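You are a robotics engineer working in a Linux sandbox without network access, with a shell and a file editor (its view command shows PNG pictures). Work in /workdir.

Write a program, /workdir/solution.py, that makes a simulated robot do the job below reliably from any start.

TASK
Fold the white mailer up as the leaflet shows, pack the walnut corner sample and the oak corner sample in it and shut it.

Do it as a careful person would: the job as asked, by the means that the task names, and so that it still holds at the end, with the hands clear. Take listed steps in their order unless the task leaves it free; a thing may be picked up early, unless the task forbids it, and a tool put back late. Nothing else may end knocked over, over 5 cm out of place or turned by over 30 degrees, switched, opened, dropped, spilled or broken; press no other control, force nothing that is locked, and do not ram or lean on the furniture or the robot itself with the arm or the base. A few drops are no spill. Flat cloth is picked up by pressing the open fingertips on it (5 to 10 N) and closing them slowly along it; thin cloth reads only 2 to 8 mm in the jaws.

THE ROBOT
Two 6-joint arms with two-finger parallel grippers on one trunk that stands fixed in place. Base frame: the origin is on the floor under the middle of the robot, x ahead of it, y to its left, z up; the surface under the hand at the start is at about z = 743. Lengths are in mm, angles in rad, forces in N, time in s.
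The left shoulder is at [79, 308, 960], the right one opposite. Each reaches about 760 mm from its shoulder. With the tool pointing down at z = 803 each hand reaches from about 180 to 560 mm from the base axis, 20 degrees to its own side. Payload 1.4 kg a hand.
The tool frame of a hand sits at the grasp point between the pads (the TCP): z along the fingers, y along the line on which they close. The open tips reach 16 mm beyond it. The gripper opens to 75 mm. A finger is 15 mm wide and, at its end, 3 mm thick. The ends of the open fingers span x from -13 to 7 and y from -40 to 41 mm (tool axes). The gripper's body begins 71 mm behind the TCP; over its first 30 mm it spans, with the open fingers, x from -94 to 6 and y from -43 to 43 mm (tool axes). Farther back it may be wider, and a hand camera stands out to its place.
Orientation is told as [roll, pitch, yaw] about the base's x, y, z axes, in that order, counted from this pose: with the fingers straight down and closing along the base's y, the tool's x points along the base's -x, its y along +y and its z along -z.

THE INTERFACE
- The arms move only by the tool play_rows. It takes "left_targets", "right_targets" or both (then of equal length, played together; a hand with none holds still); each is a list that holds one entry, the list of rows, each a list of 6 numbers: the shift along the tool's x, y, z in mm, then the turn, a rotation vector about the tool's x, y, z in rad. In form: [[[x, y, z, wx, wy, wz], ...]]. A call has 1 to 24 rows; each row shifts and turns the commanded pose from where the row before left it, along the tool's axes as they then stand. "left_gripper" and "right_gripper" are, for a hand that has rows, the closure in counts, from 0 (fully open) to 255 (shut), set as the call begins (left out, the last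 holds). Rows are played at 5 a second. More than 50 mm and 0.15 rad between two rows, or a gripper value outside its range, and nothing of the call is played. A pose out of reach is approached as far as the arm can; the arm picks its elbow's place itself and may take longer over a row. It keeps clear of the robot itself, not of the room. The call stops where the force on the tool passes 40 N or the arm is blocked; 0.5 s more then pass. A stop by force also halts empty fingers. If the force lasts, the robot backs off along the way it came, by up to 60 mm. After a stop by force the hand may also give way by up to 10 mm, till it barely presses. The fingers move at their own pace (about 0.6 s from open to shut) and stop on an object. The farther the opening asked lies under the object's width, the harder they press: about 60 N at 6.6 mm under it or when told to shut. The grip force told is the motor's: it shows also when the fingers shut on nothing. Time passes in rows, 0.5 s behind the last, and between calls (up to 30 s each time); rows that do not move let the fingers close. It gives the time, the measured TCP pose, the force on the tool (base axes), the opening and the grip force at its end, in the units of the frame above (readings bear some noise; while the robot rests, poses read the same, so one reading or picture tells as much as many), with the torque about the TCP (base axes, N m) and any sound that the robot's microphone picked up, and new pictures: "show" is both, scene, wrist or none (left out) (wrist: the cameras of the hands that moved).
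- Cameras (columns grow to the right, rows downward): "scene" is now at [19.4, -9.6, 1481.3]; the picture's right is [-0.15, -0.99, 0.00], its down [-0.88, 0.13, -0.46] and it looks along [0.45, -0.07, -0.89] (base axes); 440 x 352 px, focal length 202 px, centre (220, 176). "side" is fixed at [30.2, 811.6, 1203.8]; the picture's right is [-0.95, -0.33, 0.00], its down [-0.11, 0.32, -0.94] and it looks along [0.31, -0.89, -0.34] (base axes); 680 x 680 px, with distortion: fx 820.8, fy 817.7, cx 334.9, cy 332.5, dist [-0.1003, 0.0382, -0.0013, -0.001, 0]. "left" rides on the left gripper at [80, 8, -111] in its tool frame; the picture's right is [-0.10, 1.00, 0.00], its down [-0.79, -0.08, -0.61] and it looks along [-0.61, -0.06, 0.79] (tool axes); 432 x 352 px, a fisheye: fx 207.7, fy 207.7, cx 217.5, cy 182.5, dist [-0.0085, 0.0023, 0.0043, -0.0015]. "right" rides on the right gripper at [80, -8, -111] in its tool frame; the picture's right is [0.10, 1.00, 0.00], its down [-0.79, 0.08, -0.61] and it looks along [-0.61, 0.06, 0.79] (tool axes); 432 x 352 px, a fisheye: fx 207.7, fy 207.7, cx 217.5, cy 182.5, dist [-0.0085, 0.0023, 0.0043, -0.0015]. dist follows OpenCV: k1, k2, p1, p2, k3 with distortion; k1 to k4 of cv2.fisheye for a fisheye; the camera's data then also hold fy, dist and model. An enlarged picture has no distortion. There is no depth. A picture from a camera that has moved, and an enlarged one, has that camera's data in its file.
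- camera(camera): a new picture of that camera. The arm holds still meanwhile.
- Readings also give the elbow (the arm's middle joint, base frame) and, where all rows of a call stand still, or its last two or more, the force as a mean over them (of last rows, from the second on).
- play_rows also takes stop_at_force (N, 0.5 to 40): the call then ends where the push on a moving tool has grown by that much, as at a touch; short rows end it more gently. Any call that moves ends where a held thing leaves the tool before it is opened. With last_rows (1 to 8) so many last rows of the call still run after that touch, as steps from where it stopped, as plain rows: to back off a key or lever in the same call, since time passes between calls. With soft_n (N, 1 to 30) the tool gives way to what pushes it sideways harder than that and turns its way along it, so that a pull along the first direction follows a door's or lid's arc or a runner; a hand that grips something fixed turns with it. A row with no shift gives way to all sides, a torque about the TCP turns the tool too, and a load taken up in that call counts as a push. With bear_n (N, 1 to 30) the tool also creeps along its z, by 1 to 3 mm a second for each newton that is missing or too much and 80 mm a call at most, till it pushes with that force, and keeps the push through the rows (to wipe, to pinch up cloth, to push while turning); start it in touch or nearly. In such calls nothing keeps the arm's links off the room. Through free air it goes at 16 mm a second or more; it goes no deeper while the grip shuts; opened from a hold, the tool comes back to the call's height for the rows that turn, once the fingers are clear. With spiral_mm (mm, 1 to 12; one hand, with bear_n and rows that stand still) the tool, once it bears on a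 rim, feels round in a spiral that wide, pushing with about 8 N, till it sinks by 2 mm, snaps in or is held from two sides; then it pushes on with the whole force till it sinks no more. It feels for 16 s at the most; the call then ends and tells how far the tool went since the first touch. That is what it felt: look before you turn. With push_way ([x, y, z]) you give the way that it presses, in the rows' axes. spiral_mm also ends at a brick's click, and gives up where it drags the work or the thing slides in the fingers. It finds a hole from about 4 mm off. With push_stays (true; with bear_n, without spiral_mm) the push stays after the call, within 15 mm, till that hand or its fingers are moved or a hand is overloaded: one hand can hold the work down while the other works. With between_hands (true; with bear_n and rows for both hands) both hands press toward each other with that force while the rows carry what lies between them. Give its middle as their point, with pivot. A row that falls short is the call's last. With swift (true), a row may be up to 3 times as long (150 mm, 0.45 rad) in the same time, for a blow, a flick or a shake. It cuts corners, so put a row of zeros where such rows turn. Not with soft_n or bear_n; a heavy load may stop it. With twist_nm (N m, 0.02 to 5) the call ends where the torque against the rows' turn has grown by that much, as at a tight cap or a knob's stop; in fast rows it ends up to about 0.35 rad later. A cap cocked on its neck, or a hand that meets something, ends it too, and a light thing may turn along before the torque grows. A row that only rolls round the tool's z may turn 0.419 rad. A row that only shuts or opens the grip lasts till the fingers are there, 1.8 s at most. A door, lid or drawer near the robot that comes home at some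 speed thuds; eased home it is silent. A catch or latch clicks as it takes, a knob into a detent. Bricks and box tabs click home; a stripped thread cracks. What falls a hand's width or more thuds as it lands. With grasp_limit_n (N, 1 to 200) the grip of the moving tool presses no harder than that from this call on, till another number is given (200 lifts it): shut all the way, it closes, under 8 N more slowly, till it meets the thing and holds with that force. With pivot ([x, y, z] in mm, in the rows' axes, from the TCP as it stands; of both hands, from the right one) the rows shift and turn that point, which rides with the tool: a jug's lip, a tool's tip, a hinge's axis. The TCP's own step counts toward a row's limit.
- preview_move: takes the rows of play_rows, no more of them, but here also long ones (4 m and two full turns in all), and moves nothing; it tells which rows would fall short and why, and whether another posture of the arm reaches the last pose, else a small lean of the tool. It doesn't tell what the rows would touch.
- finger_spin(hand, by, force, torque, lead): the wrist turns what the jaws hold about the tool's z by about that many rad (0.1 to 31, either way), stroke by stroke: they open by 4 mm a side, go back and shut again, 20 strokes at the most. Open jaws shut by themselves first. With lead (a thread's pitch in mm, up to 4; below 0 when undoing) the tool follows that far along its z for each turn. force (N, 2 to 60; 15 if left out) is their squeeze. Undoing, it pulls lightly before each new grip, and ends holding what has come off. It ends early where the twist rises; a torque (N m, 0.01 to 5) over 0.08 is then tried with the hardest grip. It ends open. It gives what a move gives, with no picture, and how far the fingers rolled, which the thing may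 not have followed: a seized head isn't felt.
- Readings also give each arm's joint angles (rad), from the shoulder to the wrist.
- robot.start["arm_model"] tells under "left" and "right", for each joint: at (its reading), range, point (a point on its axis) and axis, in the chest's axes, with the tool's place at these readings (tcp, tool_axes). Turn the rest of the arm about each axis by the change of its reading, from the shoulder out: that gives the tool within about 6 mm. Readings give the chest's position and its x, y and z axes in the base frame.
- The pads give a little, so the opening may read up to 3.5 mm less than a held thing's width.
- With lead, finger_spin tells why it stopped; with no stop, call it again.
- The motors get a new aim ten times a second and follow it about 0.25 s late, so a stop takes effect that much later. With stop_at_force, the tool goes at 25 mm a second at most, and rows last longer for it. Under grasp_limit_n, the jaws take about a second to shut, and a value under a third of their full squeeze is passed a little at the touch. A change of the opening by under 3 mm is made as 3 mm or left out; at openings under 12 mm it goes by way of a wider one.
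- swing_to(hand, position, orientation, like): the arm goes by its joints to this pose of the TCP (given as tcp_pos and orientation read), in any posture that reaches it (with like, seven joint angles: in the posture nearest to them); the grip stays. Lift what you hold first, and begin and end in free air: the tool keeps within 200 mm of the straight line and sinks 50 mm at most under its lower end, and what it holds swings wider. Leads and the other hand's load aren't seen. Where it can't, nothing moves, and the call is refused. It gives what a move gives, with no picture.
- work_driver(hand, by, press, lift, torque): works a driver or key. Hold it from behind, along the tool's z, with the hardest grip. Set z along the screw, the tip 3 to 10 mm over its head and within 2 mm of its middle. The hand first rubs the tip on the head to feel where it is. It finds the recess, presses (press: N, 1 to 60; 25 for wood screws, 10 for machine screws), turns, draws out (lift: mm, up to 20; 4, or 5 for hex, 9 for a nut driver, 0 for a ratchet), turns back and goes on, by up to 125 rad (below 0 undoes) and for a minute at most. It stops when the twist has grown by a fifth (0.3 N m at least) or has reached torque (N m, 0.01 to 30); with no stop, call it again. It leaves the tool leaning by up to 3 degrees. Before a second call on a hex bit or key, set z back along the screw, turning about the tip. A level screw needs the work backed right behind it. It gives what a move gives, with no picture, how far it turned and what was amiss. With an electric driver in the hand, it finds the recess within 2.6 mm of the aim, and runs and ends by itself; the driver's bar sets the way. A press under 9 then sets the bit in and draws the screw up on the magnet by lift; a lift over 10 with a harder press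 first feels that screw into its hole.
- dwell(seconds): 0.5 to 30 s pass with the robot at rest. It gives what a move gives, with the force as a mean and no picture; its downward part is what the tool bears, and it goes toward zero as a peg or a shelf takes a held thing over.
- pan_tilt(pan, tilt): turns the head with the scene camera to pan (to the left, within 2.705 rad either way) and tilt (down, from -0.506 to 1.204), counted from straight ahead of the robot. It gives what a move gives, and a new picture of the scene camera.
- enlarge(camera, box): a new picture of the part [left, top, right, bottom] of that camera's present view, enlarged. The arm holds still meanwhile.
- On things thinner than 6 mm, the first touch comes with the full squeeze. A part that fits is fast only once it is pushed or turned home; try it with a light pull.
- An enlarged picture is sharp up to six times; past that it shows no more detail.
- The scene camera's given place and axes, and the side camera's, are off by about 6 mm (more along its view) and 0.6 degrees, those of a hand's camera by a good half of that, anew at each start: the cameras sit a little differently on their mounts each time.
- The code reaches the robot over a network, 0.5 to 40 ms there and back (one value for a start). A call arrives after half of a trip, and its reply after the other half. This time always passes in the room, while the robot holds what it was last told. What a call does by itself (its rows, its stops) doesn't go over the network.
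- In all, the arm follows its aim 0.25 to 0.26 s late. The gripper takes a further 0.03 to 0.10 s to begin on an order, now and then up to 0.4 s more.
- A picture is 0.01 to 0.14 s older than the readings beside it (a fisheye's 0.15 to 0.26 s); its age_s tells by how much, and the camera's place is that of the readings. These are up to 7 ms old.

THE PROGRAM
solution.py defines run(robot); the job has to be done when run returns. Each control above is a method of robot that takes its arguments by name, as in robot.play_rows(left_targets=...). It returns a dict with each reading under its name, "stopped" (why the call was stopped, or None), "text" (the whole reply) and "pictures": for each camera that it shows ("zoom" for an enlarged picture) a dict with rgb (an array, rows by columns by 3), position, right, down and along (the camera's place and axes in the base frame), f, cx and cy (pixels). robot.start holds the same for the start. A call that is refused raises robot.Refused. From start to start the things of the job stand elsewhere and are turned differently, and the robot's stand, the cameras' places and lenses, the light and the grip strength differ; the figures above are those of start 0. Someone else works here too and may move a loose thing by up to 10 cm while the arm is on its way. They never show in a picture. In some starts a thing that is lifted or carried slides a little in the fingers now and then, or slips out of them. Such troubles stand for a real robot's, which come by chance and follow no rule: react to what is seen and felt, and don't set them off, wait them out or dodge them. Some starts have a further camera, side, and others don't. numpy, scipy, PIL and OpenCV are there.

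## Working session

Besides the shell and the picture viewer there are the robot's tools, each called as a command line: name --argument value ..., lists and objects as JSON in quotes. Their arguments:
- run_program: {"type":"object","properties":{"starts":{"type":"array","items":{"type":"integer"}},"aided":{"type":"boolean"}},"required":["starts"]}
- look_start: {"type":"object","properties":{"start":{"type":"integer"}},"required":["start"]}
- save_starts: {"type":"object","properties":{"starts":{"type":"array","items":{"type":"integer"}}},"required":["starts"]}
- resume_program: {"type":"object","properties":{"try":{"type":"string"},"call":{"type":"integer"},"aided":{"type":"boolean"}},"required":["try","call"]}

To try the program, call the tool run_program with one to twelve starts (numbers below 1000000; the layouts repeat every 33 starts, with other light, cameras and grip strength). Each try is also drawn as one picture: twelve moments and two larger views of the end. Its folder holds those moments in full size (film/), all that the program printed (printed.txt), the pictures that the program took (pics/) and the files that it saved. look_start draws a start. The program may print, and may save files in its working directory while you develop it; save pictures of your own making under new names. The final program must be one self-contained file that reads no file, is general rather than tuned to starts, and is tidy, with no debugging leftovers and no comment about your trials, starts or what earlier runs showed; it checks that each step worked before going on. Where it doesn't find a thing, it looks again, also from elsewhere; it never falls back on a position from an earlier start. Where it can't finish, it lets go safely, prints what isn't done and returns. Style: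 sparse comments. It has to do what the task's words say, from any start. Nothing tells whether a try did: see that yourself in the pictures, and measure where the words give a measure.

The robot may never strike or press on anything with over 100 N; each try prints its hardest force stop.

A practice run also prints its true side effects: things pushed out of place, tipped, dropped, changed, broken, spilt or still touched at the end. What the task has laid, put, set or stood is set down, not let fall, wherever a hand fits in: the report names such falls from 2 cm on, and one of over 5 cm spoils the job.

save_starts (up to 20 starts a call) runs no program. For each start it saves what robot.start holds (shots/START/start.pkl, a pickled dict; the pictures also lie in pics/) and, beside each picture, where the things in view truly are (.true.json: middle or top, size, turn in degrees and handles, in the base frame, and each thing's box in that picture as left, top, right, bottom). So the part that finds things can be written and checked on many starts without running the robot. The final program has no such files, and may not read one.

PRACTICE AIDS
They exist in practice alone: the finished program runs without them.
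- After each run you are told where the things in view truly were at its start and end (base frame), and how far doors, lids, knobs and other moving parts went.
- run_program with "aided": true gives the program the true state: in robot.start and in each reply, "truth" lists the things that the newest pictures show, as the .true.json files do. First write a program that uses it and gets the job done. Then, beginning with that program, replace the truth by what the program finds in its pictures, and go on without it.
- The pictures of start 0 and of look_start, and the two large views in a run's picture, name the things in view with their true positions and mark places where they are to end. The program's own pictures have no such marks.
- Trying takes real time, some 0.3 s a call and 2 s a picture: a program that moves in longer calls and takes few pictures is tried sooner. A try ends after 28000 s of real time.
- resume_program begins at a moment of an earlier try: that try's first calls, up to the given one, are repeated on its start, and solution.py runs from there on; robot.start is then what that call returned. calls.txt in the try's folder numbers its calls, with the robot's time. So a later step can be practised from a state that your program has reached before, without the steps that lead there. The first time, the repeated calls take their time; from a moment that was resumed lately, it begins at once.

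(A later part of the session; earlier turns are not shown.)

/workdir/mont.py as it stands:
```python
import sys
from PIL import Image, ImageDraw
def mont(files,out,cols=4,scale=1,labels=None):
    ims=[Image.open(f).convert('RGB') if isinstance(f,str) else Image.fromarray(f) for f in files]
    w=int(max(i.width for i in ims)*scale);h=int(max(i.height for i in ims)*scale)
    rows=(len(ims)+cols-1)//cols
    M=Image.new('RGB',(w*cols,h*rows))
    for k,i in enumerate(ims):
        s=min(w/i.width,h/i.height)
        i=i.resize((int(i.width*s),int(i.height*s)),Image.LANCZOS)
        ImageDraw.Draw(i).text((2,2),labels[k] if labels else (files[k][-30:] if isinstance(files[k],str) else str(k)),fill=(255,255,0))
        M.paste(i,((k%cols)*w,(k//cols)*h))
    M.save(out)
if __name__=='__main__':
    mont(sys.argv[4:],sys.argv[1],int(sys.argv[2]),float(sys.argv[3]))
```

```bash
cd /workdir && cat src/g_fold.py && cat e.py && cat go.sh last.sh
```

```text
# Rolling a side: angles of its two creases, the fingers' places on the inner and outer wall, push inward and down.
ROLL = ((3, 18, 17, 36, 3, 2), (15, 30, 17, 34, 5.5, 3), (35, 38, 17, 30, 5, 5), (60, 40, 16, 26, 4, 7),
        (80, 35, 15, 23, 4, 11), (95, 28, 15, 22, 4, 16), (95, 40, 28, 24, 3, 5), (92, 58, 50, 14, 1, 3),
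        (80, 78, 46, 18, 0, -2), (66, 102, 42, 24, 0, -4), (64, 115, 38, 28, 0, -4), (85, 94, 44, 20, 0, 4))


def crease_moment(width, angle):
    return width * (0.6 + 0.003 * angle)


def outward(panel):
    return np.cross(EZ, PANELS[panel][2])


def across(out, lean, side, flip):
    """Jaws that close along `out`; the wrist leans by `lean` toward `out` and by `side` toward the camera."""
    heading = deg(np.arctan2(out[1], out[0])) + 90 * flip
    return turn(np.cross(EZ, out) * rad(lean)) @ tool_axes(heading, side, heading + 180)


def outer_pad(R, out, opening):
    """The lowest corner of the pad that lies toward `out`, in the tool's axes."""
    return vec(np.clip(-40 * R[2, 0], -6, 6), opening / 2 * np.sign(R[:, 1] @ out), 16)


class Folder(Bench):
    """The single folds. Places and directions are in the axes of the mailer's base."""

    def spot(self, panel, point, angles=None):
        return apply(panel_frames(np.eye(4), {**self.angles, **(angles or {})})[panel], point)

    def at(self, place, R, point=TIP):
        return self.box @ frame(R, vec(*place) - R @ point)

    def way(self, direction):
        return np.asarray(direction, float) @ self.box[:3, :3].T

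    def where(self, hand, point=TIP):
        return apply(inverse(self.box) @ self.arms[hand].pose, point)

    def reach(self, hand, T, over, opening, within=None):
        self.travel({hand: T}, self.table + over, openings={hand: opening}, grasp_limit_n=200)
        if within:
            self.settle(hand, within=within)

    def stroke(self, hand, pose, force, steps, speed=50., **options):
        return self.move({hand: [pose(t) for t in steps]}, speed, {hand: self.way([force(t) for t in steps])}, **options)

    def press(self, hand, place, R, over, force=20.):
        self.arms[hand].point = TIP
        self.reach(hand, self.at((*place, 14), R), over, 0, 3)
        self.move({hand: self.at((*place, 1), R)}, 20)
        self.move({}, pushes={hand: -force * EZ})

    def hold_base(self, hand):
        s = SIDE[hand]
        self.press(hand, (0, 45 * s), tool_axes(-90 * s, 22, 90 * s), 120)

    def lift_off(self, hand, by=(0, 0, 60)):
        self.move({}, pushes={hand: NO_PUSH})
        self.move({hand: shifted(self.arms[hand].goal, self.way(by))}, 100)

    def stand_by(self, hand):
        s = SIDE[hand]
        if self.arms[hand].push.any():
            self.move({}, pushes={hand: NO_PUSH})
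        self.travel({hand: self.at((-30, 230 * s, 130), tool_axes(-90 * s, 22, 90 * s))}, self.table + 110)

    def pry(self, hand, panel, edge, flip, side, angle, squeeze=10, weight=18., over=60):
        """One finger stands behind the crease; the other takes the flat panel by its edge and tips it up."""
        arm, out = self.arms[hand], outward(panel)
        R = across(out, 3, side, flip)
        pad, edge = outer_pad(R, out, 75), vec(*edge, -HALF) + 3.5 * out
        arm.point = pad * (1, 0, 1)
        self.reach(hand, self.at(edge + 8 * EZ, R, pad), over, 75, 1.5)
        self.move({hand: self.at(edge - 1.5 * EZ, R, pad)}, 20)
        self.move({}, pushes={hand: -8 * EZ})
        self.grip({hand: 64})
        heel = pad * (1, -arm.opening / 75, 1)
        arm.point = heel * (1, 0.75, 1)
        self.move({}, pushes={hand: -weight * EZ})
        r = self.grip({hand: 35}, grasp_limit_n=squeeze)
        LOG('pry', self.where(hand, heel * (1, -1, 1)) - edge + 3.5 * out, arm.opening, r[hand + '_grasp_force'])
        if arm.opening < 50:
            return False
        arm.point = heel
        self.move({hand: [self.at(self.where(hand, heel), across(out, -t, side, flip), heel) for t in (0, angle / 2, angle)]}, 35)
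        return arm.opening > 42

    def end_pry(self, hand, panel):
        self.grip({hand: 75})
        T = shifted(self.arms[hand].goal, self.way(25 * EZ + 4 * outward(panel)))
        self.move({hand: [T, shifted(T, 25 * EZ)]}, 60, {hand: [NO_PUSH] * 2})

    def pry_side(self, hand):
        s = SIDE[hand]
        held = self.pry(hand, hand + ' inner', (-10, END_Y * s), -s, 0, 42)
        self.end_pry(hand, hand + ' inner')
        return held

    def pry_front(self):
        held = self.pry('left', 'front', (-129.7, 50), 1, 20, 32, 14, 22)
        self.end_pry('left', 'front')
        return held

    def fold_front(self):
        """A pad lifts the loosened wall by its edge and bends it far over, since it springs back."""
        arm, edge, begin = self.arms['left'], vec(-129.7, 62, -HALF), self.angles['front']

        def pose(t, off=0.):
            place = (self.spot('front', edge, {'front': t}) - 13 * EZ if t < 85 else
                     self.spot('front', edge + 13 * EX, {'front': t}))
            R = across(-EX, np.interp(t, (30, 60, 90, 150), (6, 12, 4, -8)), 18, 1)
            return self.at((place[0] - off, place[1], max(place[2], 0.5)), R, arm.point)

        def force(t):
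            return vec(np.interp(t, (10, 30, 60, 85, 140), (9, 7.5, 5, 3.8, 2.5)), 0, np.interp(t, (30, 90, 140), (1, 0, -4)))

        R = across(-EX, 0, 18, 1)
        arm.point = outer_pad(R, -EX, 64)
        self.reach('left', shifted(pose(begin, 6), 4 * EZ), 70, 64, 2)
        self.move({'left': [pose(begin, 5), pose(begin, -1)]}, 20)
        self.move({}, pushes={'left': self.way(force(begin))})
        self.stroke('left', pose, force, np.linspace(begin, max(begin, 75), 8)[1:], 40)
        SEE(self, 'left', 75)
        arm.point = outer_pad(R, -EX, 25)
        self.stroke('left', pose, force, (84, 92, 100, 110, 120, 130, 140, 148), 40, openings={'left': 25})
        SEE(self, 'left', 'front peak')
        self.robot.dwell(seconds=10)
        self.stroke('left', pose, lambda t: force(t) * (t - 90) / 70, (135, 120, 105, 95), 40)
        self.move({'left': [pose(85), pose(72), pose(65, 6)]}, 15, {'left': [NO_PUSH] * 3})
        self.lift_off('left')

    def pin(self, t, y=None, off=0.):
        """The shut left fingers, lying under the lid while the back wall stands at t."""
        def by(angles, values):
            return np.interp(t, angles, values)
        point = (by((30, 70), (186, 172)), y or by((10, 28), (128, 84)), by((28, 80), (-22, -3)) - off)
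        R = tool_axes(by((30, 90), (8, -5)), by((10, 28, 50, 130), (57, 80, 78, 70)), by((30, 90), (98, 85)))
        return self.at(self.spot('back', point, {'back': t}), R, vec(6, 0, 16))

    def slip_under_lid(self):
        self.arms['left'].point = vec(6, 0, 16)
        self.reach('left', self.pin(11, 175), 120, 0, 3)
        held = self.pry('right', 'back', (126.5, -120), 1, 15, 17, 14, 22, 120)
        SEE(self, 'right', 'pried')
        if held:
            self.move({'left': [self.pin(11), self.pin(14)]}, 50)
        self.end_pry('right', 'back')
        return held

    def push_back(self, begin, end):
        def force(t):
            return vec(-np.sin(rad(t)), 0, np.cos(rad(t))) * np.interp(t - begin, (0, 40), (0.8, 2.4))
        self.stroke('left', self.pin, force, np.linspace(begin, end, 10)[1:])
        SEE(self, 'left', 'back peak')

    def fold_back(self):
        self.hold_base('right')
        self.push_back(14, 88)
        self.move({'left': [self.pin(t) for t in (70, 55, 42)]}, 80, {'left': NO_PUSH})
        self.lift_off('right')
        self.press('right', (-20, -163), tool_axes(0, 35, -90), 90, 24)
        self.look()
        self.push_back(42, 146)
        self.robot.dwell(seconds=10)
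        self.move({'left': [self.pin(t) for t in (130, 115, 100, 88)]}, 40, {'left': NO_PUSH})
        self.move({'left': [self.pin(80), self.pin(70)]}, 12)
        self.move({'left': [self.pin(62, 84, 10), self.pin(62, 190, 10)]}, 100)

    def fold_ear(self, hand, wall):
        s, name, arm = SIDE[hand], f'{hand} {wall} ear', self.arms[hand]
        arm.point = vec(-7, 0, 16)

        def pose(t, off=0.):
            place = self.spot(name, (96 if wall == 'back' else -96, 155 * s, -4 - off), {name: t})
            return self.at(place, tool_axes(-95 * s, np.interp(t, (20, 80), (48, 42)), 95 * s), arm.point)

        def force(t):
            return panel_frames(np.eye(4), {**self.angles, name: t})[name][:3, 2] * crease_moment(57, t) / 50

        begin = self.angles.get(name, 0)
        self.reach(hand, shifted(pose(begin, 16), self.way((0, 25 * s, 50))), 130, 0)
        self.move({hand: pose(begin, 16)}, 80)
        self.stroke(hand, pose, force, [*np.linspace(begin, 150, 10), 135, 115, 100])
        self.move({hand: [pose(85), pose(70)]}, 15, {hand: [NO_PUSH] * 2})
        self.move({hand: shifted(pose(70, 10), 70 * EZ)}, 100)

    def clamp_ears(self, hand):
        """The jaws draw the two ears of one side together and down, which holds both walls upright."""
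        s, arm = SIDE[hand], self.arms[hand]
        corners = np.array([self.spot(f'{hand} {wall} ear', (x, 150 * s, 0)) for wall, x in (('front', -121), ('back', 121))])
        y, z, R = corners[:, 1].mean(), corners[:, 2].max(), tool_axes(90 * s, 52, 90 * s)
        arm.point = vec(-22, 0, -6)
        self.reach(hand, self.at((0, y, z + 14), R, arm.point), 130, 75, 2.5)
        self.move({hand: self.at((0, y, z - 3), R, arm.point)}, 20, {hand: -3 * EZ})
        SEE(self, hand, 'on')
        for opening, y in ((62, 112), (50, 105), (40, 98), (32, 92), (30, 86)):
            self.move({hand: self.at((0, y * s, min(z, 42 + opening / 3)), R, arm.point)}, 20, {hand: -8 * EZ}, {hand: opening})
            SEE(self, hand, opening, (20, 0, 30))
        self.move({}, pushes={hand: -22 * EZ})

    def side_pose(self, hand, y, z, lean, point=TIP):
        s = SIDE[hand]
        return self.at((-15, s * y, z), across(s * EY, lean, np.interp(lean, (20, 60), (20, 10)), -s), point)

    def behind_side(self, hand, t):
        radius, a = np.interp(t, (20, 80), (88, 58)), rad(t)
        return self.side_pose(hand, WALL_Y + radius * np.cos(a) + 3 * np.sin(a),
                              max(5, radius * np.sin(a) - 4 * np.cos(a)), np.interp(t, (5, 25), (62, 78)))

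    def raise_side(self, hand, begin):
        def force(t):
            return vec(0, -SIDE[hand] * np.sin(rad(t)), np.cos(rad(t))) * np.interp(t, (begin, begin + 15, 90), (0, 1, 2.5))
        self.stroke(hand, lambda t: self.behind_side(hand, t), force, np.linspace(begin, 90, 9))
        SEE(self, hand, 'raised', (0, 100 * SIDE[hand], 50))

    def roll_side(self, hand):
        """One finger stays on the outer wall; the other wipes the inner wall over and down."""
        s, arm = SIDE[hand], self.arms[hand]

        def jaws(top, inner, along, height):
            angles = {hand + ' outer': 90, hand + ' top': top, hand + ' inner': inner}
            tips = self.spot(hand + ' inner', (0, s * (INNER_Y + along), -HALF), angles), vec(0, s * (WALL_Y + HALF), height)
            span, middle = tips[0] - tips[1], np.mean(tips, 0)
            return self.side_pose(hand, s * middle[1], middle[2], deg(np.arctan2(span[2], -s * span[1]))), np.linalg.norm(span)

        T, opening = jaws(*ROLL[0][:4])
        self.move({hand: shifted(T, self.way(12 * s * EY))}, 40, {hand: NO_PUSH})
        self.grip({hand: opening})
        for *shape, inward, down in ROLL:
            T, opening = jaws(*shape)
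            r = self.move({hand: T}, 35, {hand: self.way((0, -s * inward, -down))}, {hand: opening}, grasp_limit_n=20)
            SEE(self, hand, f'{shape} {opening:.0f} {r[hand+"_grasp_force"]}', (0, 100 * s, 50))


def run(robot):
    global ROLL
    b=start(robot,'058_start22/ck_261.pkl'); ONLY.extend('front back Louter Ltop Linner'.split())
    ROLL=ROLL[:8]
    b.roll_side(L); SNAP(b,'1a',L); S=lambda t:SEE(b,L,t,(0,100,50))
    b.move({L:b.side_pose(L,97,13,-8)},20,{L:b.way((0,2,0))},{L:34}); S('lean')
    b.move({L:b.side_pose(L,105,14,-6)},20,{L:b.way((0,4,0))},{L:15},grasp_limit_n=16); S('close')
    b.move({L:b.side_pose(L,105,14,0)},20,{L:b.way((0,2,0))},{L:0}); S('shut')
    b.grip({L:0}); S('shut'); SNAP(b,'1sq',L)
    for op in (14,30): b.grip({L:op}); S('open')
    SNAP(b,'1open',L)
#!/bin/bash
cd /workdir; cat lib0.py e.py > exp.py; ./build.sh exp.py && python3 dry.py 2>&1 | tail -25
#!/bin/bash
# last.sh [run] [cols] : log + montage of snaps
cd /workdir; D=${1:-$(ls -d runs/*|tail -1)}; [ -d "$D" ] || D=$(ls -d runs/$1*|tail -1)
rm -f m.png; cat $D/log.txt | cut -c1-230 | tail -${N:-70}; ls $D/snap_*.jpg >/dev/null 2>&1 && python3 - $D ${2:-4} <<'P'
import sys,glob
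from mont import mont
f=sorted(glob.glob(sys.argv[1]+'/snap_*.jpg'))[-16:]; mont(f,'m.png',int(sys.argv[2]),.75,['']*len(f))
P
```

```bash
cd /workdir && cat src/a_kin.py src/c_box.py src/e_arm.py
```

```text
import itertools
import re

import cv2
import numpy as np
from scipy.optimize import least_squares
from scipy.spatial.transform import Rotation

SIDE = {'left': 1, 'right': -1}
OTHER = {'left': 'right', 'right': 'left'}
EX, EY, EZ = np.eye(3)
DOWN = np.diag([-1., 1., -1.])
rad, deg = np.radians, np.degrees


class Trouble(Exception):
    pass


def vec(*a):
    return np.array(a, float)


def unit(v):
    return np.asarray(v, float) / np.linalg.norm(v)


def wrap(a):
    return (a + 180) % 360 - 180


def turn(v):
    return cv2.Rodrigues(np.asarray(v, float))[0]


def turn_vector(R):
    return Rotation.from_matrix(R).as_rotvec()


def frame(R=None, p=(0, 0, 0)):
    T = np.eye(4)
    if R is not None:
        T[:3, :3] = R
    T[:3, 3] = p
    return T


def inverse(T):
    return frame(T[:3, :3].T, -T[:3, :3].T @ T[:3, 3])


def apply(T, p):
    return np.asarray(p, float) @ T[:3, :3].T + T[:3, 3]


def about(point, axis, degrees):
    R = turn(np.asarray(axis, float) * rad(degrees))
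    return frame(R, point - R @ point)


def shifted(T, d):
    return frame(T[:3, :3], T[:3, 3] + d)


# Joints: azimuth, shoulder, elbow, wrist pitch, wrist yaw, roll.
LINKS = (264.0, 252.24, 74.0)
WRIST = vec(-44, 0, -166.3)
LOW = vec(-2.58, -1.535, 0.035, -1.535, -1.535, -2.059)
HIGH = vec(2.58, 2.059, 3.054, 1.535, 1.535, 2.059)


def joints_from_reading(hand, q):
    s = SIDE[hand]
    return vec(-s * q[0], q[1], q[3], q[4], s * (q[5] - np.pi / 2), -s * q[6])


def chain(hand, j):
    """Tool frame, a point on each joint's axis, and the axes."""
    out = vec(np.cos(j[0]), np.sin(j[0]), 0)
    across = vec(-out[1], out[0], 0)
    points = [vec(60, 300 * SIDE[hand], 960)]
    points.append(points[0] + 20 * out)
    pitch = j[1] + j[2] + j[3]
    for length, a in zip(LINKS, (j[1], j[1] + j[2] - 0.2401, pitch)):
        points.append(points[-1] + length * (np.sin(a) * out + np.cos(a) * EZ))
    points.append(points[-1])
    R5 = turn(j[0] * EZ) @ turn(pitch * EY)
    R = R5 @ turn(-j[4] * EX) @ turn(j[5] * EZ)
    axes = np.array([EZ, across, across, across, -R5[:, 0], R[:, 2]])
    return frame(R, points[-1] - R @ WRIST), np.array(points), axes


def forward(hand, j):
    return chain(hand, j)[0]


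def solve_joints(hand, T):
    """Joints for a tool frame and their margin (rad) to the limits; below 0 it is out of reach."""
    w = apply(T, WRIST) - vec(60, 300 * SIDE[hand], 960)
    azimuth = np.arctan2(w[1], w[0])
    R = turn(-azimuth * EZ) @ T[:3, :3]
    yaw = np.arcsin(np.clip(R[1, 2], -1, 1))
    pitch = np.arctan2(R[0, 2], R[2, 2]) % (2 * np.pi)
    roll = np.arctan2(R[1, 0], R[1, 1])
    r = np.hypot(w[0], w[1]) - 20 - LINKS[2] * np.sin(pitch)
    z = w[2] - LINKS[2] * np.cos(pitch)
    c = (r * r + z * z - LINKS[0] ** 2 - LINKS[1] ** 2) / (2 * LINKS[0] * LINKS[1])
    bend = np.arccos(np.clip(c, -1, 1))
    shoulder = np.arctan2(r, z) - np.arctan2(LINKS[1] * np.sin(bend), LINKS[0] + LINKS[1] * np.cos(bend))
    j = vec(azimuth, shoulder, bend + 0.2401, pitch - shoulder - bend - 0.2401, yaw, roll)
    return j, min((j - LOW).min(), (HIGH - j).min(), 0.97 - c)


def tool_axes(heading, lean=0., toward=0.):
    """Fingers down, body toward `heading`; then the wrist is leant by `lean` toward `toward` (degrees)."""
    axis = vec(-np.sin(rad(toward)), np.cos(rad(toward)), 0)
    return turn(axis * rad(lean)) @ turn(EZ * rad(heading)) @ DOWN


def blend(A, B, t, point):
    R = A[:3, :3] @ turn(t * turn_vector(A[:3, :3].T @ B[:3, :3]))
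    return frame(R, (1 - t) * apply(A, point) + t * apply(B, point) - R @ point)


# The mailer's cutting pattern (mm): x runs from the front wall to the lid, y to the left.
HALF = 1.5
WALL_X, WALL_Y, HEIGHT = 66.5, 108.2, 63.
EAR_Y, TOP_Y, INNER_Y, END_Y = 105., 171.4, 178.1, 240.
LID_X, TUCK_X, END_X, WING_Y = 129.5, 259., 315., 97.


def both_sides(points):
    return points + [(x, -y) for x, y in points[::-1]]


def cutting_pattern():
    """name: (parent, point on the crease, axis of the fold, outline)."""
    panels = {
        'base': (None, (0, 0), EX, both_sides([(-WALL_X, WALL_Y), (WALL_X, WALL_Y)])),
        'front': ('base', (-WALL_X, 0), EY,
                  both_sides([(-119.3, 3.5), (-123, 9), (-129.7, 11), (-129.7, 105.5), (-WALL_X, 105.5)])),
        'back': ('base', (WALL_X, 0), -EY, both_sides([(WALL_X, 105.5), (LID_X, 105.5)])),
        'lid': ('back', (LID_X, 0), -EY, both_sides([(LID_X, 97.8), (TUCK_X, 97.8)])),
        'tuck': ('lid', (TUCK_X, 0), -EY,
                 both_sides([(TUCK_X, 92.6), (293, 92.6), (304, 89.7), (312, 81.5), (END_X, 70)]))}
    for name, s in SIDE.items():
        def add(key, parent, y, outline):
            points = [(a, s * b) for a, b in outline]
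            panels[f'{name} {key}'] = (parent, (0, s * y), s * EX, points[::s])
        ear = [(70, EAR_Y), (70, 164.3), (73.7, 168), (112, 168), (125, 142.7), (127.3, EAR_Y)]
        add('front ear', 'front', EAR_Y, [(-x, y) for x, y in ear[::-1]])
        add('back ear', 'back', EAR_Y, ear)
        add('outer', 'base', WALL_Y, [(-68, WALL_Y), (-68, TOP_Y), (68, TOP_Y), (68, WALL_Y)])
        add('top', f'{name} outer', TOP_Y, [(-63.6, TOP_Y), (-63.6, INNER_Y), (63.6, INNER_Y), (63.6, TOP_Y)])
        add('inner', f'{name} top', INNER_Y,
            [(-63.5, INNER_Y), (-61, END_Y), (-48, END_Y), (-46, 242.7), (-24, 242.7), (-22, END_Y),
             (22, END_Y), (24, 242.7), (46, 242.7), (48, END_Y), (61, END_Y), (63.5, INNER_Y)])
        add('wing', 'lid', WING_Y, [(132, WING_Y), (133.3, 106), (138, 115.2), (146, 124.7), (160, 136),
                                    (186, 151.3), (233, 151.3), (252, WING_Y)])
    return {k: (parent, vec(*point, 0), axis, np.array([(x, y, 0.) for x, y in outline]))
            for k, (parent, point, axis, outline) in panels.items()}


PANELS = cutting_pattern()


def inside(outline, xy):
    hit = np.zeros(len(xy), bool)
    for a, b in zip(outline, np.roll(outline, -1, 0)):
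        if a[1] != b[1]:
            crossing = a[0] + (xy[:, 1] - a[1]) * (b[0] - a[0]) / (b[1] - a[1])
            hit ^= ((a[1] > xy[:, 1]) != (b[1] > xy[:, 1])) & (xy[:, 0] < crossing)
    return hit


def edge_samples(step=6.):
    """Points along all panel edges: panel, point, outward normal, and whether the flat blank ends there."""
    names, points, normals = [], [], []
    for name, (_, _, _, outline) in PANELS.items():
        for a, b in zip(outline, np.roll(outline, -1, 0)):
            n = int(np.linalg.norm(b - a) / step) if np.linalg.norm(b - a) > 9 else 0
            for t in (np.arange(n) + 0.5) / max(n, 1):
                names.append(name)
                points.append(a + t * (b - a))
                normals.append(np.cross(EZ, unit(b - a)))
    points, normals = np.array(points), np.array(normals)
    covered = np.any([inside(p[3], points + 6 * normals) for p in PANELS.values()], 0)
    return np.array(names), points, normals, ~covered


EDGE_PANEL, EDGE_POINT, EDGE_NORMAL, EDGE_IS_RIM = edge_samples()
RIM, RIM_NORMAL = EDGE_POINT[EDGE_IS_RIM] + HALF * EZ, EDGE_NORMAL[EDGE_IS_RIM]


def panel_frames(pose, angles):
    frames = {None: pose}
    for name, (parent, point, axis, _) in PANELS.items():
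        frames[name] = frames[parent] @ about(point, axis, angles.get(name, 0.))
    return frames


def flat_pose(x, y, z, heading):
    return frame(turn(EZ * rad(heading)), (x, y, z))


def heading_of(T):
    return deg(np.arctan2(T[1, 0], T[0, 0]))


STICTION = vec(5.5, 24, 15, 12, 14, 12) / 1000
BACKLASH = vec(2.9, 1.5, 0.7, 1.6, 2.1, 1.5) / 1000
SAG = vec(0, 0, 0, 3.5, 2, 0) / 1000
STIFFNESS = vec(80, 80, 80, 10, 10, 10) * 1000
# Spread of the base's shift and turn, the joints' zeros, and the camera's shift and turn (mm, mrad).
SPREAD = vec(15, 15, 15, 12, 12, 12, 10, 15, 15, 60, 60, 60, 3, 3, 3, 5, 5, 5)
TIP = vec(0, 0, 16)
NO_PUSH = np.zeros(3)
SLAB = (vec(-200, -470, 822), vec(160, 470, 895))


def slab_distance(points):
    return np.linalg.norm(np.maximum(0, np.maximum(SLAB[0] - points, points - SLAB[1])), axis=-1)


def gap(a, b):
    """Least distance between two sets of balls."""
    return (np.linalg.norm(a[:, None, :3] - b[None, :, :3], axis=2) - a[:, None, 3] - b[None, :, 3]).min()


class Arm:
    """One arm: its readings, its calibration and the aim that it was last given."""

    def __init__(self, hand, reading):
        self.hand = hand
        self.errors = np.zeros(18)
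        self.command = self.pose_in(reading)
        self.mount = None
        self.read(reading)
        self.aim, self.lead, self.push = self.joints.copy(), np.zeros(6), NO_PUSH
        self.point, self.way, self.friction = TIP, np.zeros(6), np.array([STICTION, STICTION])

    def pose_in(self, reading):
        R = Rotation.from_euler('xyz', reading[self.hand + '_orientation']).as_matrix() @ DOWN
        return frame(R, reading[self.hand + '_tcp_pos'])

    def read(self, reading):
        self.raw = self.pose_in(reading)
        self.joints = solve_joints(self.hand, self.raw)[0]
        self.opening = reading[self.hand + '_opening']
        self.force = vec(*reading[self.hand + '_force'])
        self.lag = solve_joints(self.hand, self.command)[0] - self.joints
        self.links = self.joints - BACKLASH * np.clip(1.5 * self.lag / STICTION, -1, 1)

    def base(self, errors):
        shoulder = vec(60, 300 * SIDE[self.hand], 960)
        return nudge(frame(None, shoulder), errors[:6]) @ frame(None, -shoulder)

    def sag(self, j):
        T, points, axes = chain(self.hand, j)
        lever = np.sum(np.cross(apply(T, (-44, 0, -110)) - points, -EZ) * axes, 1)
        return SAG * np.tanh(lever / 15)

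    def pose_at(self, j, errors=None):
        errors = self.errors if errors is None else errors
        return self.base(errors) @ forward(self.hand, j + errors[6:12] / 1000 + self.sag(j))

    def joints_for(self, T):
        j, margin = solve_joints(self.hand, inverse(self.base(self.errors)) @ T)
        j = j - self.errors[6:12] / 1000
        j = j - self.sag(j)
        stretch = 0.97 - np.cos(j[2] - 0.2401) if margin > -0.03 or j[2] > 0.3 else margin
        return j, min((j - LOW).min(), (HIGH - j).min(), stretch)

    @property
    def pose(self):
        return self.pose_at(self.links)

    @property
    def goal(self):
        return self.pose_at(self.aim)

    @property
    def camera(self):
        return nudge(self.pose @ self.mount, self.errors[12:])

    def balls(self, T, opening=None):
        """The hand without its fingertips and the forearm, as rows of x, y, z and radius."""
        wide = max(33., (self.opening if opening is None else opening) / 2 + 12)
        hand = [(x, y, -76, 12) for x in (-6, -44, -82) for y in (-wide, 0, wide)]
        hand += [(-44, 0, -120, 34), (-44, 0, -166, 38), (40, 0, -115, 8), (87, 0, -115, 20)]
        hand = np.array(hand, float)
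        _, joints, axes = chain(self.hand, self.joints_for(T)[0] + self.errors[6:12] / 1000)
        arm = [joints[4] + 58 * axes[4]] + [joints[3] + t * (joints[2] - joints[3]) for t in np.linspace(0, 1, 6)]
        return np.r_[np.c_[apply(T, hand[:, :3]), hand[:, 3]], np.c_[apply(self.base(self.errors), arm), [38] * 7]]

    def calibrate(self, views):
        """views: link angles with the camera pose that was seen there. Returns each view's miss in mm."""
        def misses(errors):
            out = []
            for j, camera in views:
                T = self.pose_at(j, errors)
                D = inverse(T) @ camera @ inverse(nudge(self.mount, errors[12:]))
                out.append(np.r_[D[:3, 3], 200 * turn_vector(D[:3, :3])])
            return np.array(out)
        for loss in ('soft_l1', 'cauchy'):
            self.errors = least_squares(lambda e: np.r_[misses(e).ravel() / 0.7, e / SPREAD], self.errors,
                                        loss=loss, f_scale=3, x_scale=SPREAD, max_nfev=20).x
        return np.linalg.norm(misses(self.errors), axis=1)

    def commanded(self):
        """The pose to ask for so that the soft joints reach the aim and give the push."""
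        T, points, axes = chain(self.hand, self.aim)
        torque = np.cross(axes, apply(T, self.point) - points) @ self.push
        return forward(self.hand, np.clip(self.aim + self.lead + torque / STIFFNESS, LOW + 0.005, HIGH - 0.005))

    def sliding_lag(self, way):
        return np.where(way > 0, self.friction[0], -self.friction[1])

    def step_to(self, T, push):
        j = self.joints_for(T)[0]
        d = j - self.aim
        full = self.sliding_lag(d) + np.sign(d) * BACKLASH
        self.lead += (full - self.lead) * np.minimum(np.abs(d) / 0.003, 1)
        self.aim, self.push = j, push
        self.way = np.where(np.abs(d) > 0.003, np.sign(d), 0)
        return self.commanded()

    def learn_friction(self):
        for row, way in enumerate((1, -1)):
            seen = np.clip(way * self.lag, 0.2 * STICTION, 1.7 * STICTION)
            self.friction[row] += 0.4 * (seen - self.friction[row]) * (self.way == way)

    def trim(self):
        """Moves the few joints that bring the fingertip home best, and lets the others stick."""
        T, points, axes = chain(self.hand, self.joints)
        J = np.cross(axes, apply(T, TIP) - points).T
        miss = apply(self.goal, TIP) - apply(self.pose, TIP)
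        options = []
        for n in (1, 2, 3):
            for used in map(list, itertools.combinations(range(5), n)):
                d = np.zeros(6)
                d[used] = np.linalg.solve(J[:, used].T @ J[:, used] + 900 * np.eye(n), J[:, used].T @ miss)
                doubt = np.where(d * self.way > 0, 0.002, 0.003)[used] * np.linalg.norm(J[:, used], axis=0)
                skew = 60 * axes.T @ (self.links + d - self.aim)
                options.append((np.sum((J @ d - miss) ** 2) + np.sum(doubt ** 2) + np.sum(skew ** 2), d))
        d = min(options, key=lambda o: o[0])[1]
        lag = np.sign(d) * np.maximum(np.abs(self.sliding_lag(d)), np.minimum(np.sign(d) * self.lag, 2 * STICTION))
        self.lead, self.way = self.joints + d + lag - self.aim, np.sign(d)
        return self.commanded()


class Hands:
    """Moves both arms along paths of true tool poses."""

    def __init__(self, robot):
        self.robot = robot
        self.arms = {hand: Arm(hand, robot.start) for hand in SIDE}
        self.heard = ''
        self.carrying = False
        self.table = 750.

    def room(self, hand, T, opening=None):
        """How far (about mm) a pose is from the joints' limits, the robot's body and the board."""
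        arm = self.arms[hand]
        balls = arm.balls(T, opening)
        return min(200 * arm.joints_for(T)[1], (slab_distance(balls[:, :3]) - balls[:, 3]).min(),
                   (balls[:, 2] - balls[:, 3]).min() - self.table)

    def take(self, reply):
        if 'left_tcp_pos' in reply:
            for arm in self.arms.values():
                arm.read(reply)
        self.heard += ' '.join(line for line in reply['text'].split('\n') if 'click' in line or 'thud' in line)
        return reply

    def within_row_limits(self, poses):
        fine = {hand: [self.arms[hand].command] for hand in poses}
        for group in zip(*poses.values()):
            starts = [fine[hand][-1] for hand in poses]
            steps = [inverse(A) @ B for A, B in zip(starts, group)]
            n = 1 + int(max(max(np.linalg.norm(D[:3, 3]) / 48, np.linalg.norm(turn_vector(D[:3, :3])) / 0.145)
                            for D in steps))
            for hand, A, B in zip(poses, starts, group):
                fine[hand] += [blend(A, B, (i + 1) / n, np.zeros(3)) for i in range(n)]
        return fine

    def send(self, poses, openings=None, **options):
        for hand, mm in (openings or {}).items():
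            options[hand + '_gripper'] = int(np.clip(round(255 * (1 - mm / 75)), 0, 255))
        while True:
            fine = self.within_row_limits(poses)
            for hand, path in fine.items():
                steps = [inverse(A) @ B for A, B in zip(path, path[1:25])]
                options[hand + '_targets'] = [[np.r_[D[:3, 3], turn_vector(D[:3, :3])].tolist() for D in steps]]
            reply = self.robot.play_rows(**options)
            stop, done = reply['stopped'] or '', len(steps)
            wanted = {hand: [arm.command] for hand, arm in self.arms.items()}
            for hand, arm in self.arms.items():
                arm.command = arm.pose_in(reply) if stop else fine[hand][done] if hand in fine else arm.command
            self.take(reply)
            # Card that only brushes both fingers counts as held, and its leaving ends the call.
            if 'left the tool' in stop and not self.carrying:
                done = min(done, max(1, int(re.search(r'row (\d+)', stop + ' row 1').group(1)) - 1))
                left = {hand: path[done:done + 1] + path[done:] for hand, path in fine.items()}
                poses = {hand: left.get(hand) or wanted[hand] * max(map(len, left.values())) for hand in SIDE}
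            elif stop or 'out of reach' in reply['text']:
                for arm in self.arms.values():
                    arm.aim, arm.lead, arm.push = arm.joints.copy(), np.zeros(6), NO_PUSH
                raise Trouble('a move was cut short')
            else:
                poses = {hand: path[done + 1:] for hand, path in fine.items()}
                if not any(poses.values()):
                    return reply

    def move(self, paths, speed=60., pushes=None, openings=None, **options):
        """paths: for each hand a pose or equally many poses. pushes: the force to reach, at the end or at each pose."""
        pushes = pushes or {}
        paths = {h: [self.arms[h].goal] + (list(p) if np.ndim(p) == 3 else [p]) for h, p in paths.items()}
        count = max([2] + [len(p) for p in paths.values()])
        for hand in {**(openings or {}), **pushes}:
            paths.setdefault(hand, [self.arms[hand].goal] * count)
        marks = []
        for k in range(count - 1):
            steps = [inverse(p[k]) @ p[k + 1] for p in paths.values()]
            span = max(max(np.linalg.norm(apply(D, TIP) - TIP), 130 * np.linalg.norm(turn_vector(D[:3, :3])))
                       for D in steps)
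            n = max(int(np.ceil(span / (speed / 5) - 0.01)), 3 if pushes and count == 2 else 1)
            marks += [(k, (i + 1) / n) for i in range(n)]
        fine = {hand: [blend(p[k], p[k + 1], t, TIP) for k, t in marks] for hand, p in paths.items()}
        for hand, path in fine.items():
            if min(self.room(hand, T) for T in path) < min(-4, self.room(hand, paths[hand][0]) - 4):
                raise Trouble(f'a pose is out of the {hand} hand\'s reach')
        poses = {}
        for hand, path in fine.items():
            arm = self.arms[hand]
            push = np.asarray(pushes.get(hand, arm.push), float)
            push = np.r_[[arm.push], push] if push.ndim == 2 else np.linspace(arm.push, push, count)
            poses[hand] = [arm.step_to(T, (1 - t) * push[k] + t * push[k + 1]) for T, (k, t) in zip(path, marks)]
        return self.send(poses, openings, **options)

    def settle(self, *hands, within=1.5, tries=4):
        """In free air: brings the fingertips to their aim."""
        self.send({h: [self.arms[h].command] for h in hands})
        for _ in range(tries):
            for h in hands:
                self.arms[h].learn_friction()
            hands = [h for h in hands if self.miss(h) > within]
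            if not hands:
                break
            self.send({h: [self.arms[h].trim()] * 2 for h in hands})

    def miss(self, hand):
        arm = self.arms[hand]
        return np.linalg.norm(apply(arm.pose, TIP) - apply(arm.goal, TIP))

    def grip(self, openings, **options):
        return self.send({h: [self.arms[h].command] * 2 for h in openings}, openings, **options)

    def travel(self, goals, over=0., speed=200., **options):
        """Through free air: up to the height `over`, across with the joints turning evenly, and down."""
        paths = {}
        for hand, B in goals.items():
            arm = self.arms[hand]
            A = arm.goal
            A1, B1 = (shifted(T, EZ * max(0., over - T[2, 3])) for T in (A, B))
            ja, jb = arm.joints_for(A1)[0], arm.joints_for(B1)[0]
            across = []
            for t in np.linspace(0, 1, 7):
                T = arm.pose_at(ja + t * (jb - ja))
                straight = frame(T[:3, :3], (1 - t) * A1[:3, 3] + t * B1[:3, 3])
                across.append(straight if arm.joints_for(straight)[1] > 0 else T)
            paths[hand] = across + [B]
        return self.move(paths, speed, **options)
```

```bash
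cd /workdir && cat src/f_cell.py lib0.py dev.py dry.py off.py
```

```text
def rest_pose(hand):
    return frame(tool_axes(20 * SIDE[hand], 12, 180 + 20 * SIDE[hand]), (260, 385 * SIDE[hand], 985))


class Bench(Hands):
    """The arms together with what the cameras have found."""

    def __init__(self, robot):
        super().__init__(robot)
        self.scene = robot.start['pictures']['scene']
        self.head_error = np.eye(4)
        self.box = None
        self.angles = {}

    @property
    def head(self):
        return camera_frame(self.scene) @ self.head_error

    def overview(self):
        self.scene = self.robot.camera(camera='scene')['pictures']['scene']
        return self.scene

    def close_up(self, points, margin=8):
        uv = to_pixels(self.scene, apply(inverse(self.head), points))
        h, w = self.scene['rgb'].shape[:2]
        middle = (uv.min(0) + uv.max(0)) / 2
        size = vec(w, h) * np.clip(((np.ptp(uv, axis=0) + 2 * margin) / (w, h)).max(), 1 / 6, 1)
        corner = np.clip(middle - size / 2, 0, vec(w, h) - size)
        return self.robot.enlarge(camera='scene', box=[int(round(v)) for v in (*corner, *(corner + size))])['pictures']['zoom']

    def hand_view(self, hand):
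        arm = self.arms[hand]
        pic = self.send({hand: [arm.command] * 3}, show='wrist')['pictures'][hand]
        if arm.mount is None:
            arm.mount = inverse(arm.raw) @ camera_frame(pic)
        return pic

    def rest(self, *hands):
        self.travel({hand: rest_pose(hand) for hand in hands or SIDE})

    def find_blank(self):
        """Finds the flat blank with the head camera; this also levels that camera and gives the board's height."""
        for look in ((0., 1.07), (0.3, 1.0), (-0.3, 1.0)):
            self.scene = self.take(self.robot.pan_tilt(pan=look[0], tilt=look[1]))['pictures']['scene']
            self.robot.dwell(seconds=0.5)
            pose, share = match_blank(self.overview(), self.head, self.table)
            if share < 0.5:
                continue
            view, good = fit_rim([self.close_up(apply(pose, RIM))], inverse(self.head) @ pose, (16, 10, 5, 3))
            if good < 120:
                continue
            pose = self.head @ view
            parts = (RIM[:, 0] > 125, (RIM[:, 0] < 125) & (RIM[:, 1] > 0), (RIM[:, 0] < 125) & (RIM[:, 1] < 0))
            view, good = fit_rim([self.close_up(apply(pose, RIM[part]), 4) for part in parts], view, (5, 3, 3))
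            pose = self.head @ view
            self.box = flat_pose(*pose[:3, 3], heading_of(pose))
            self.head_error = inverse(camera_frame(self.scene)) @ self.box @ inverse(view)
            self.table = self.box[2, 3] - HALF
            return
        raise Trouble('the flat mailer was not found')

    def calibration_poses(self, hand):
        s = SIDE[hand]
        middle = apply(self.box, (40, 0, 0))
        middle[0] = np.clip(middle[0], 350, 430)
        way = deg(np.arctan2(middle[1] - 300 * s, middle[0] - 60))
        for dx, dy, z, roll, lean, toward in (
                (0, 120, 130, 0, 0, 0), (20, 140, 70, 85, 25, 90), (40, 40, 90, 70, 30, -90),
                (0, -60, 70, 60, 35, 180), (60, -20, 130, 0, 25, 180), (-40, -40, 70, 0, 0, 0),
                (-50, 20, 80, -60, 30, -90), (20, 0, 110, -85, 35, 150), (-20, 110, 70, -70, 10, 0),
                (50, 90, 80, -10, 30, 110)):
            T = frame(tool_axes(way + s * roll, lean, way + s * toward), middle + vec(dx, s * dy, z))
            if self.arms[hand].joints_for(T)[1] > 0.05:
                yield T

    def calibrate(self, hand):
        arm, views = self.arms[hand], []
        for T in list(self.calibration_poses(hand)):
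            self.travel({hand: T}, openings={hand: 0})
            pic = self.hand_view(hand)
            view, good = fit_rim([pic], inverse(arm.camera) @ self.box, (30, 25, 15, 8, 4, 3)[2 * bool(views):])
            if good > 60:
                views.append((arm.links, self.box @ inverse(view)))
                if len(views) in (1, 3):
                    arm.calibrate(views)
        misses = arm.calibrate(views) if views else np.zeros(0)
        LOG('cal', hand, misses, arm.errors)
        self.rest(hand)
        return (misses < 3).sum() >= 6


import sys
L,R='left','right'
def tip(b,h): a=b.arms[h]; return apply(inverse(b.box)@a.pose,a.point),b.box[:3,:3].T@a.force
def TRACK(b):
    b.overview(); T=Spy.truth; m=T['white mailer']; n=m['n']; A,B=[vec(0,0)],[m['centre'][:2]]
    for k,t in T.items():
        if k in NAMES: b.angles[NAMES[k]]=t['now']
    F=panel_frames(np.eye(4),b.angles)
    for k,p in (('front wall',(-66.5,0)),('back wall',(66.5,0)),('left outer wall',(0,108.2)),('right outer wall',(0,-108.2)),('lid',(129.5,0)),('left wall top',(0,171.4)),('right wall top',(0,-171.4))):
        if k in T and T[k]['n']==n: A.append(apply(F[NAMES[k]],(*p,0))[:2]); B.append(T[k]['pivot'][:2])
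    A,B=np.array(A),np.array(B)
    x=least_squares(lambda x:np.r_[(apply(flat_pose(x[0],x[1],0,x[2]),np.c_[A,0*A[:,0]])[:,:2]-B).ravel(),x[2]-m['yaw']-90],[*m['centre'][:2],m['yaw']+90]).x
    T=flat_pose(x[0],x[1],0,x[2])
    if not hasattr(b,'t0'): b.t0=b.box@inverse(T)
    b.box=b.t0@T
def why(b,h,T,op=0):
    B=b.arms[h].balls(T,op); j,m=b.arms[h].joints_for(T)
    return '%4.0f %4.0f %4.0f'%(200*m,min(99,(slab_distance(B[:,:3])-B[:,3]).min()),min(99,(B[:,2]-B[:,3]).min()-b.table))
def cloud(op):
    P=[]
    for l in np.arange(0,80,5.):
        th=np.interp(l,(0,30,75),(2.3,7.5,28)); x0=np.interp(l,(0,55),(-7,-57))
        P+=[(x,s*(op/2+y),16-l,0 if l<38 else 1) for x in np.linspace(x0,6,2+int(l/10)) for y in (0,th) for s in (1,-1)]
    P+=[(x,y,z,2) for x in np.linspace(-94,6,12) for y in np.linspace(-43,43,10) for z in (-71,-86)]
    P+=[(-44+31*np.cos(a),31*np.sin(a),z,3) for a in np.arange(0,6.28,.3) for z in np.arange(-95,-200,-10)]
    P+=[(x,0,-115,4) for x in range(-10,80,6)]+[(87+x,y,-115+z,4) for x in (-14,0,14) for y in (-22,-11,0,11,22) for z in (-14,0,14)]
    P=np.array(P,float); return P[:,:3],P[:,3].astype(int)
def card_distance(F,name,pts):
    q=apply(inverse(F[name]),pts); O=PANELS[name][3]; a=O[:,:2]; d=np.roll(a,-1,0)-a
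    t=np.clip(((q[:,None,:2]-a)*d).sum(2)/(d*d).sum(1),0,1); e=np.linalg.norm(q[:,None,:2]-a-t[...,None]*d,axis=2).min(1)
    return np.hypot(np.where(inside(O,q),0,e),q[:,2])-HALF
def touch(b,h,T,op=0,box=None,lim=8,**ang):
    F=panel_frames(b.box if box is None else box,{**b.angles,**{k.replace('_',' '):v for k,v in ang.items()}}); P,k=cloud(op); P=apply(T,P); out=[]
    B=b.arms[h].balls(T,op)[-7:]
    for n in PANELS:
        d=card_distance(F,n,P)
        out+=[f"{w}/{n}:{d[k==i].min():.0f}" for i,w in enumerate(('tip','fing','palm','neck','cam')) if d[k==i].min()<lim]
        d=(card_distance(F,n,B[:,:3])-B[:,3]).min()
        if d<lim: out.append(f'arm/{n}:{d:.0f}')
    return ' '.join(out).replace('left ','L').replace('right ','R')
def start(robot,ck='006_start22/ck_cal.pkl'):
    b=RESUME(Spy(robot),Folder,ck)
    if ck.startswith('006'):
        for a in b.arms.values(): a.way,a.friction=np.zeros(6),np.array([STICTION,STICTION])
    b.__dict__.setdefault('carrying',False)
    return b
def _look(b,label=''):
    if not DRY: TRACK(b); LOG('look',label,TRUE(b)); CHECK(b,Spy.n)
Folder.look=_look
def SEE(b,h,label,at=(0,0,30)):
    if not DRY: LOG(label,tip(b,h)[0],'to',apply(inverse(b.box)@b.arms[h].goal,b.arms[h].point),'op',b.arms[h].opening,' '.join(x for x in ANG(b,at).split() if '=' not in x or not ONLY or x.split('=')[0] in ONLY))
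def HIT(b,h,T,op,label,lim=3,**ang):
    if DRY:
        s=touch(b,h,T,op,lim=lim,**ang).replace(' ear','ear')
        s=' '.join(x for x in s.split() if not x.startswith('tip') or int(x.split(':')[1])<-1)
        if s: print('   hit',label,s)
def clear(b,h,T,op,states,skip=('base',),tipl=0):
    P,k=cloud(op); P=apply(T,P[P[:,2]<=16-tipl]); B=b.arms[h].balls(T,op)[-7:]; best=(99,'')
    for st in states:
        F=panel_frames(b.box,{**b.angles,**st})
        for n in PANELS:
            if n not in skip: best=min(best,(min(card_distance(F,n,P).min(),(card_distance(F,n,B[:,:3])-B[:,3]).min()),n))
    return best
ONLY=[]
import pickle, traceback
np.set_printoptions(suppress=True,precision=1,linewidth=200)
_LOGF=open('log.txt','w')
def LOG(*a):
    print(f'[{Spy.n}]',*[round(float(x),2) if isinstance(x,(float,np.floating)) else x for x in a],file=_LOGF,flush=True)
class Spy:
    n=0; truth={}; shots=[]
    def __init__(s,robot): s._r=robot; s.start=robot.start; s.Refused=robot.Refused; s.note(robot.start)
    def note(s,r):
        for t in r.get('truth') or []: Spy.truth[t['name'].replace('white mailer ','')]=dict(t,n=Spy.n)
    def __getattr__(s,k):
        f=getattr(s._r,k)
        def g(**a):
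            Spy.n+=1; r=f(**a); s.note(r)
            if r.get('stopped'): LOG('STOPPED',r['stopped'][:70],r['left_force'],r['right_force'])
            if k=='play_rows':
                for l in r['text'].split('\n'):
                    if not l.startswith(('time','left_','right_','chest','head','stops so far','stopped in','left joints','right joints')) and l.strip(): LOG('TEXT',l[:220])
            return r
        return g
def CHECK(b,name):
    d={k:v for k,v in b.__dict__.items() if k!='robot'}
    pickle.dump((Spy.n,d),open(f'ck_{name}.pkl','wb')); LOG('CHECKPOINT',name)
def RESUME(robot,cls,path):
    n,d=pickle.load(open('/workdir/runs/'+path,'rb')); b=cls.__new__(cls); b.__dict__.update(d); b.robot=robot; Spy.n=n
    for h,a in list(b.arms.items()):
        x=Arm.__new__(Arm); x.__dict__.update(a); b.arms[h]=x
    return b
def CHECK(b,name):
    d={k:v for k,v in b.__dict__.items() if k!='robot'}; d['arms']={h:a.__dict__ for h,a in b.arms.items()}
    pickle.dump((Spy.n,d),open(f'ck_{name}.pkl','wb'))
    if isinstance(name,str): LOG('CHECKPOINT',name)
def SNAP(b,label,cam='side',at=(20,0,50),half=210):
    from PIL import Image, ImageDraw
    n0=Spy.n
    if cam=='side':
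        if not hasattr(b,'side'): b.side=b.robot.start['pictures'].get('side')
        c=b.side
        if c is None: cam='scene'
    if cam=='side':
        d=apply(b.box,at)-c['position']; z=d@c['along']; u=c['cx']+c['f']*(d@c['right'])/z; v=c['cy']+c['f']*(d@c['down'])/z; r=half*c['f']/z
        u=np.clip(u,r,680-r); v=np.clip(v,.8*r,680-.8*r)
        p=b.robot.enlarge(camera='side',box=[int(u-r),int(v-.8*r),int(u+r),int(v+.8*r)])['pictures']['zoom']
    elif cam=='scene': p=b.close_up(apply(b.box,np.array(at)+np.array([[-.7,-1,0],[.7,1,0]])*half*.8),0)
    elif half<100:
        pic=b.robot.camera(camera=cam)['pictures'][cam] if not hasattr(b,'w'+cam) else getattr(b,'w'+cam); setattr(b,'w'+cam,pic)
        u,v=to_pixels(pic,apply(inverse(b.arms[cam].mount),b.arms[cam].point)); r=half*1.4; u=np.clip(u,r,432-r); v=np.clip(v,.8*r,352-.8*r)
        p=b.robot.enlarge(camera=cam,box=[int(u-r),int(v-.8*r),int(u+r),int(v+.8*r)])['pictures']['zoom']
    else: p=b.robot.camera(camera=cam)['pictures'][cam]
    im=Image.fromarray(p['rgb']).resize((480,384),Image.LANCZOS); ImageDraw.Draw(im).text((3,3),f'{Spy.n} {label}',fill=(255,255,0),font_size=16,stroke_width=1,stroke_fill=(0,0,0))
    im.save(f'snap_{Spy.n:04d}.jpg',quality=88); CHECK(b,Spy.n)
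    T={k:t for k,t in Spy.truth.items() if t['n']>n0}
    short=lambda k:k.replace('left ','L').replace('right ','R').replace(' wall','').replace('wall ','').replace('front ear','fe').replace('back ear','be').replace('lid wing','wing')
    m=T.get('white mailer')
    LOG('SNAP',label) if label[0].isdigit() else LOG('SNAP',label,*([m['centre'],m['yaw']+90,'tilt',m['tilt']] if m else []),' '.join(f"{short(k)}={t['now']:.0f}" for k,t in sorted(T.items()) if 'now' in t and abs(t['now'])>.5))
def TIPS(b,h): a=b.arms[h]; I=inverse(b.box); return apply(I@a.pose,TIP),apply(I@a.goal,TIP),I[:3,:3]@a.force
def ANG(b,at=(0,0,20)):
    n0=Spy.n; b.close_up(apply(b.box,np.array(at)+np.array([[-.7,-1,0],[.7,1,0]])*60),0)
    T={k:t for k,t in Spy.truth.items() if t['n']>n0}
    short=lambda k:k.replace('left ','L').replace('right ','R').replace(' wall','').replace('wall ','').replace('front ear','fe').replace('back ear','be').replace('lid wing','wing')
    m=T.get('white mailer')
    return (f"({m['centre'][0]:.0f},{m['centre'][1]:.0f},{m['yaw']+90:.0f}) t{m['tilt']} " if m else '')+' '.join(f"{short(k)}={t['now']:.0f}" for k,t in sorted(T.items()) if 'now' in t and abs(t['now'])>.5)
NAMES={'front wall':'front','back wall':'back','lid':'lid','tuck flap':'tuck'}
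for _s in SIDE: NAMES.update({f'{_s} {a}':f'{_s} {c}' for a,c in [('front ear','front ear'),('back ear','back ear'),('outer wall','outer'),('wall top','top'),('inner wall','inner'),('lid wing','wing')]})
def TRUE(b,at=(0,0,20)):
    s=ANG(b,at)
    for k,t in Spy.truth.items():
        if k in NAMES: b.angles[NAMES[k]]=t['now']
    return s
DRY=False
# dry run of solution.py: ideal arms, prints tight spots
import sys,traceback
src=open('/workdir/solution.py').read().replace("open('log.txt','w')","open('/dev/null','w')")
exec(compile(src,'/workdir/solution.py','exec'))
DRY=True
class _R: start={'pictures':{}}; Refused=Exception; dwell=lambda *a,**k:{}
SNAP=TRACK=CHECK=lambda *a,**k:None
TRUE=ANG=lambda *a,**k:''
def _send(s,poses,openings=None,**k):
    for h,P in poses.items(): a=s.arms[h]; a.command=P[-1]; a.joints=a.links=a.aim.copy()
    for h,o in (openings or {}).items(): s.arms[h].opening=o
    return {'left_grasp_force':0,'right_grasp_force':0,'text':'','stopped':None}
Hands.send=_send; Hands.settle=lambda *a,**k:None
_room=Hands.room; _seen=[]
def room(s,h,T,opening=None):
    r=_room(s,h,T,opening)
    if sys._getframe(2).f_code.co_name!='move' and sys._getframe(1).f_code.co_name!='move': return r
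    _seen.append((h,r,T)); return 100
Hands.room=room
_move=Hands.move
def mv(s,*a,**k):
    _seen.clear(); g0={h:s.arms[h].goal for h in SIDE}; out=_move(s,*a,**k)
    P={h:[T for g,_,T in _seen if g==h] for h in SIDE}; n=max(map(len,P.values()))
    g=min(gap(*[s.arms[h].balls(P[h][i] if P[h] else g0[h]) for h in SIDE]) for i in range(n))
    h,r,T=min(_seen,key=lambda x:x[1])
    if r<4 or g<30 or (slab_distance(s.arms[h].balls(T)[:,:3])-s.arms[h].balls(T)[:,3]).min()<22:
        B=s.arms[h].balls(T); j,m=s.arms[h].joints_for(T)
        print('TIGHT',[f'{f.name}:{f.lineno}' for f in traceback.extract_stack()[1:-1]],h,'joint %.0f slab %.0f board %.0f gap %.0f'%(200*m,(slab_distance(B[:,:3])-B[:,3]).min(),(B[:,2]-B[:,3]).min()-s.table,g),deg(j).round(),apply(inverse(s.box)@T,TIP).round())
    return out
Hands.move=mv
run(_R()); print('dry ok')
# offline bench: python3 -i / exec(open('off.py').read())
import glob,os
_src=''.join(open(f).read() for f in sorted(glob.glob('/workdir/src/[a-y]_*.py')))+open('/workdir/dev.py').read().replace("open('log.txt','w')","__import__('sys').stdout")+open('/workdir/lib0.py').read()
exec(compile(_src,'src','exec'))
class _R: start={}; Refused=Exception
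b=start(_R()); b.box=flat_pose(400,0,b.box[2,3],0)
for a in b.arms.values(): a.opening=0
```

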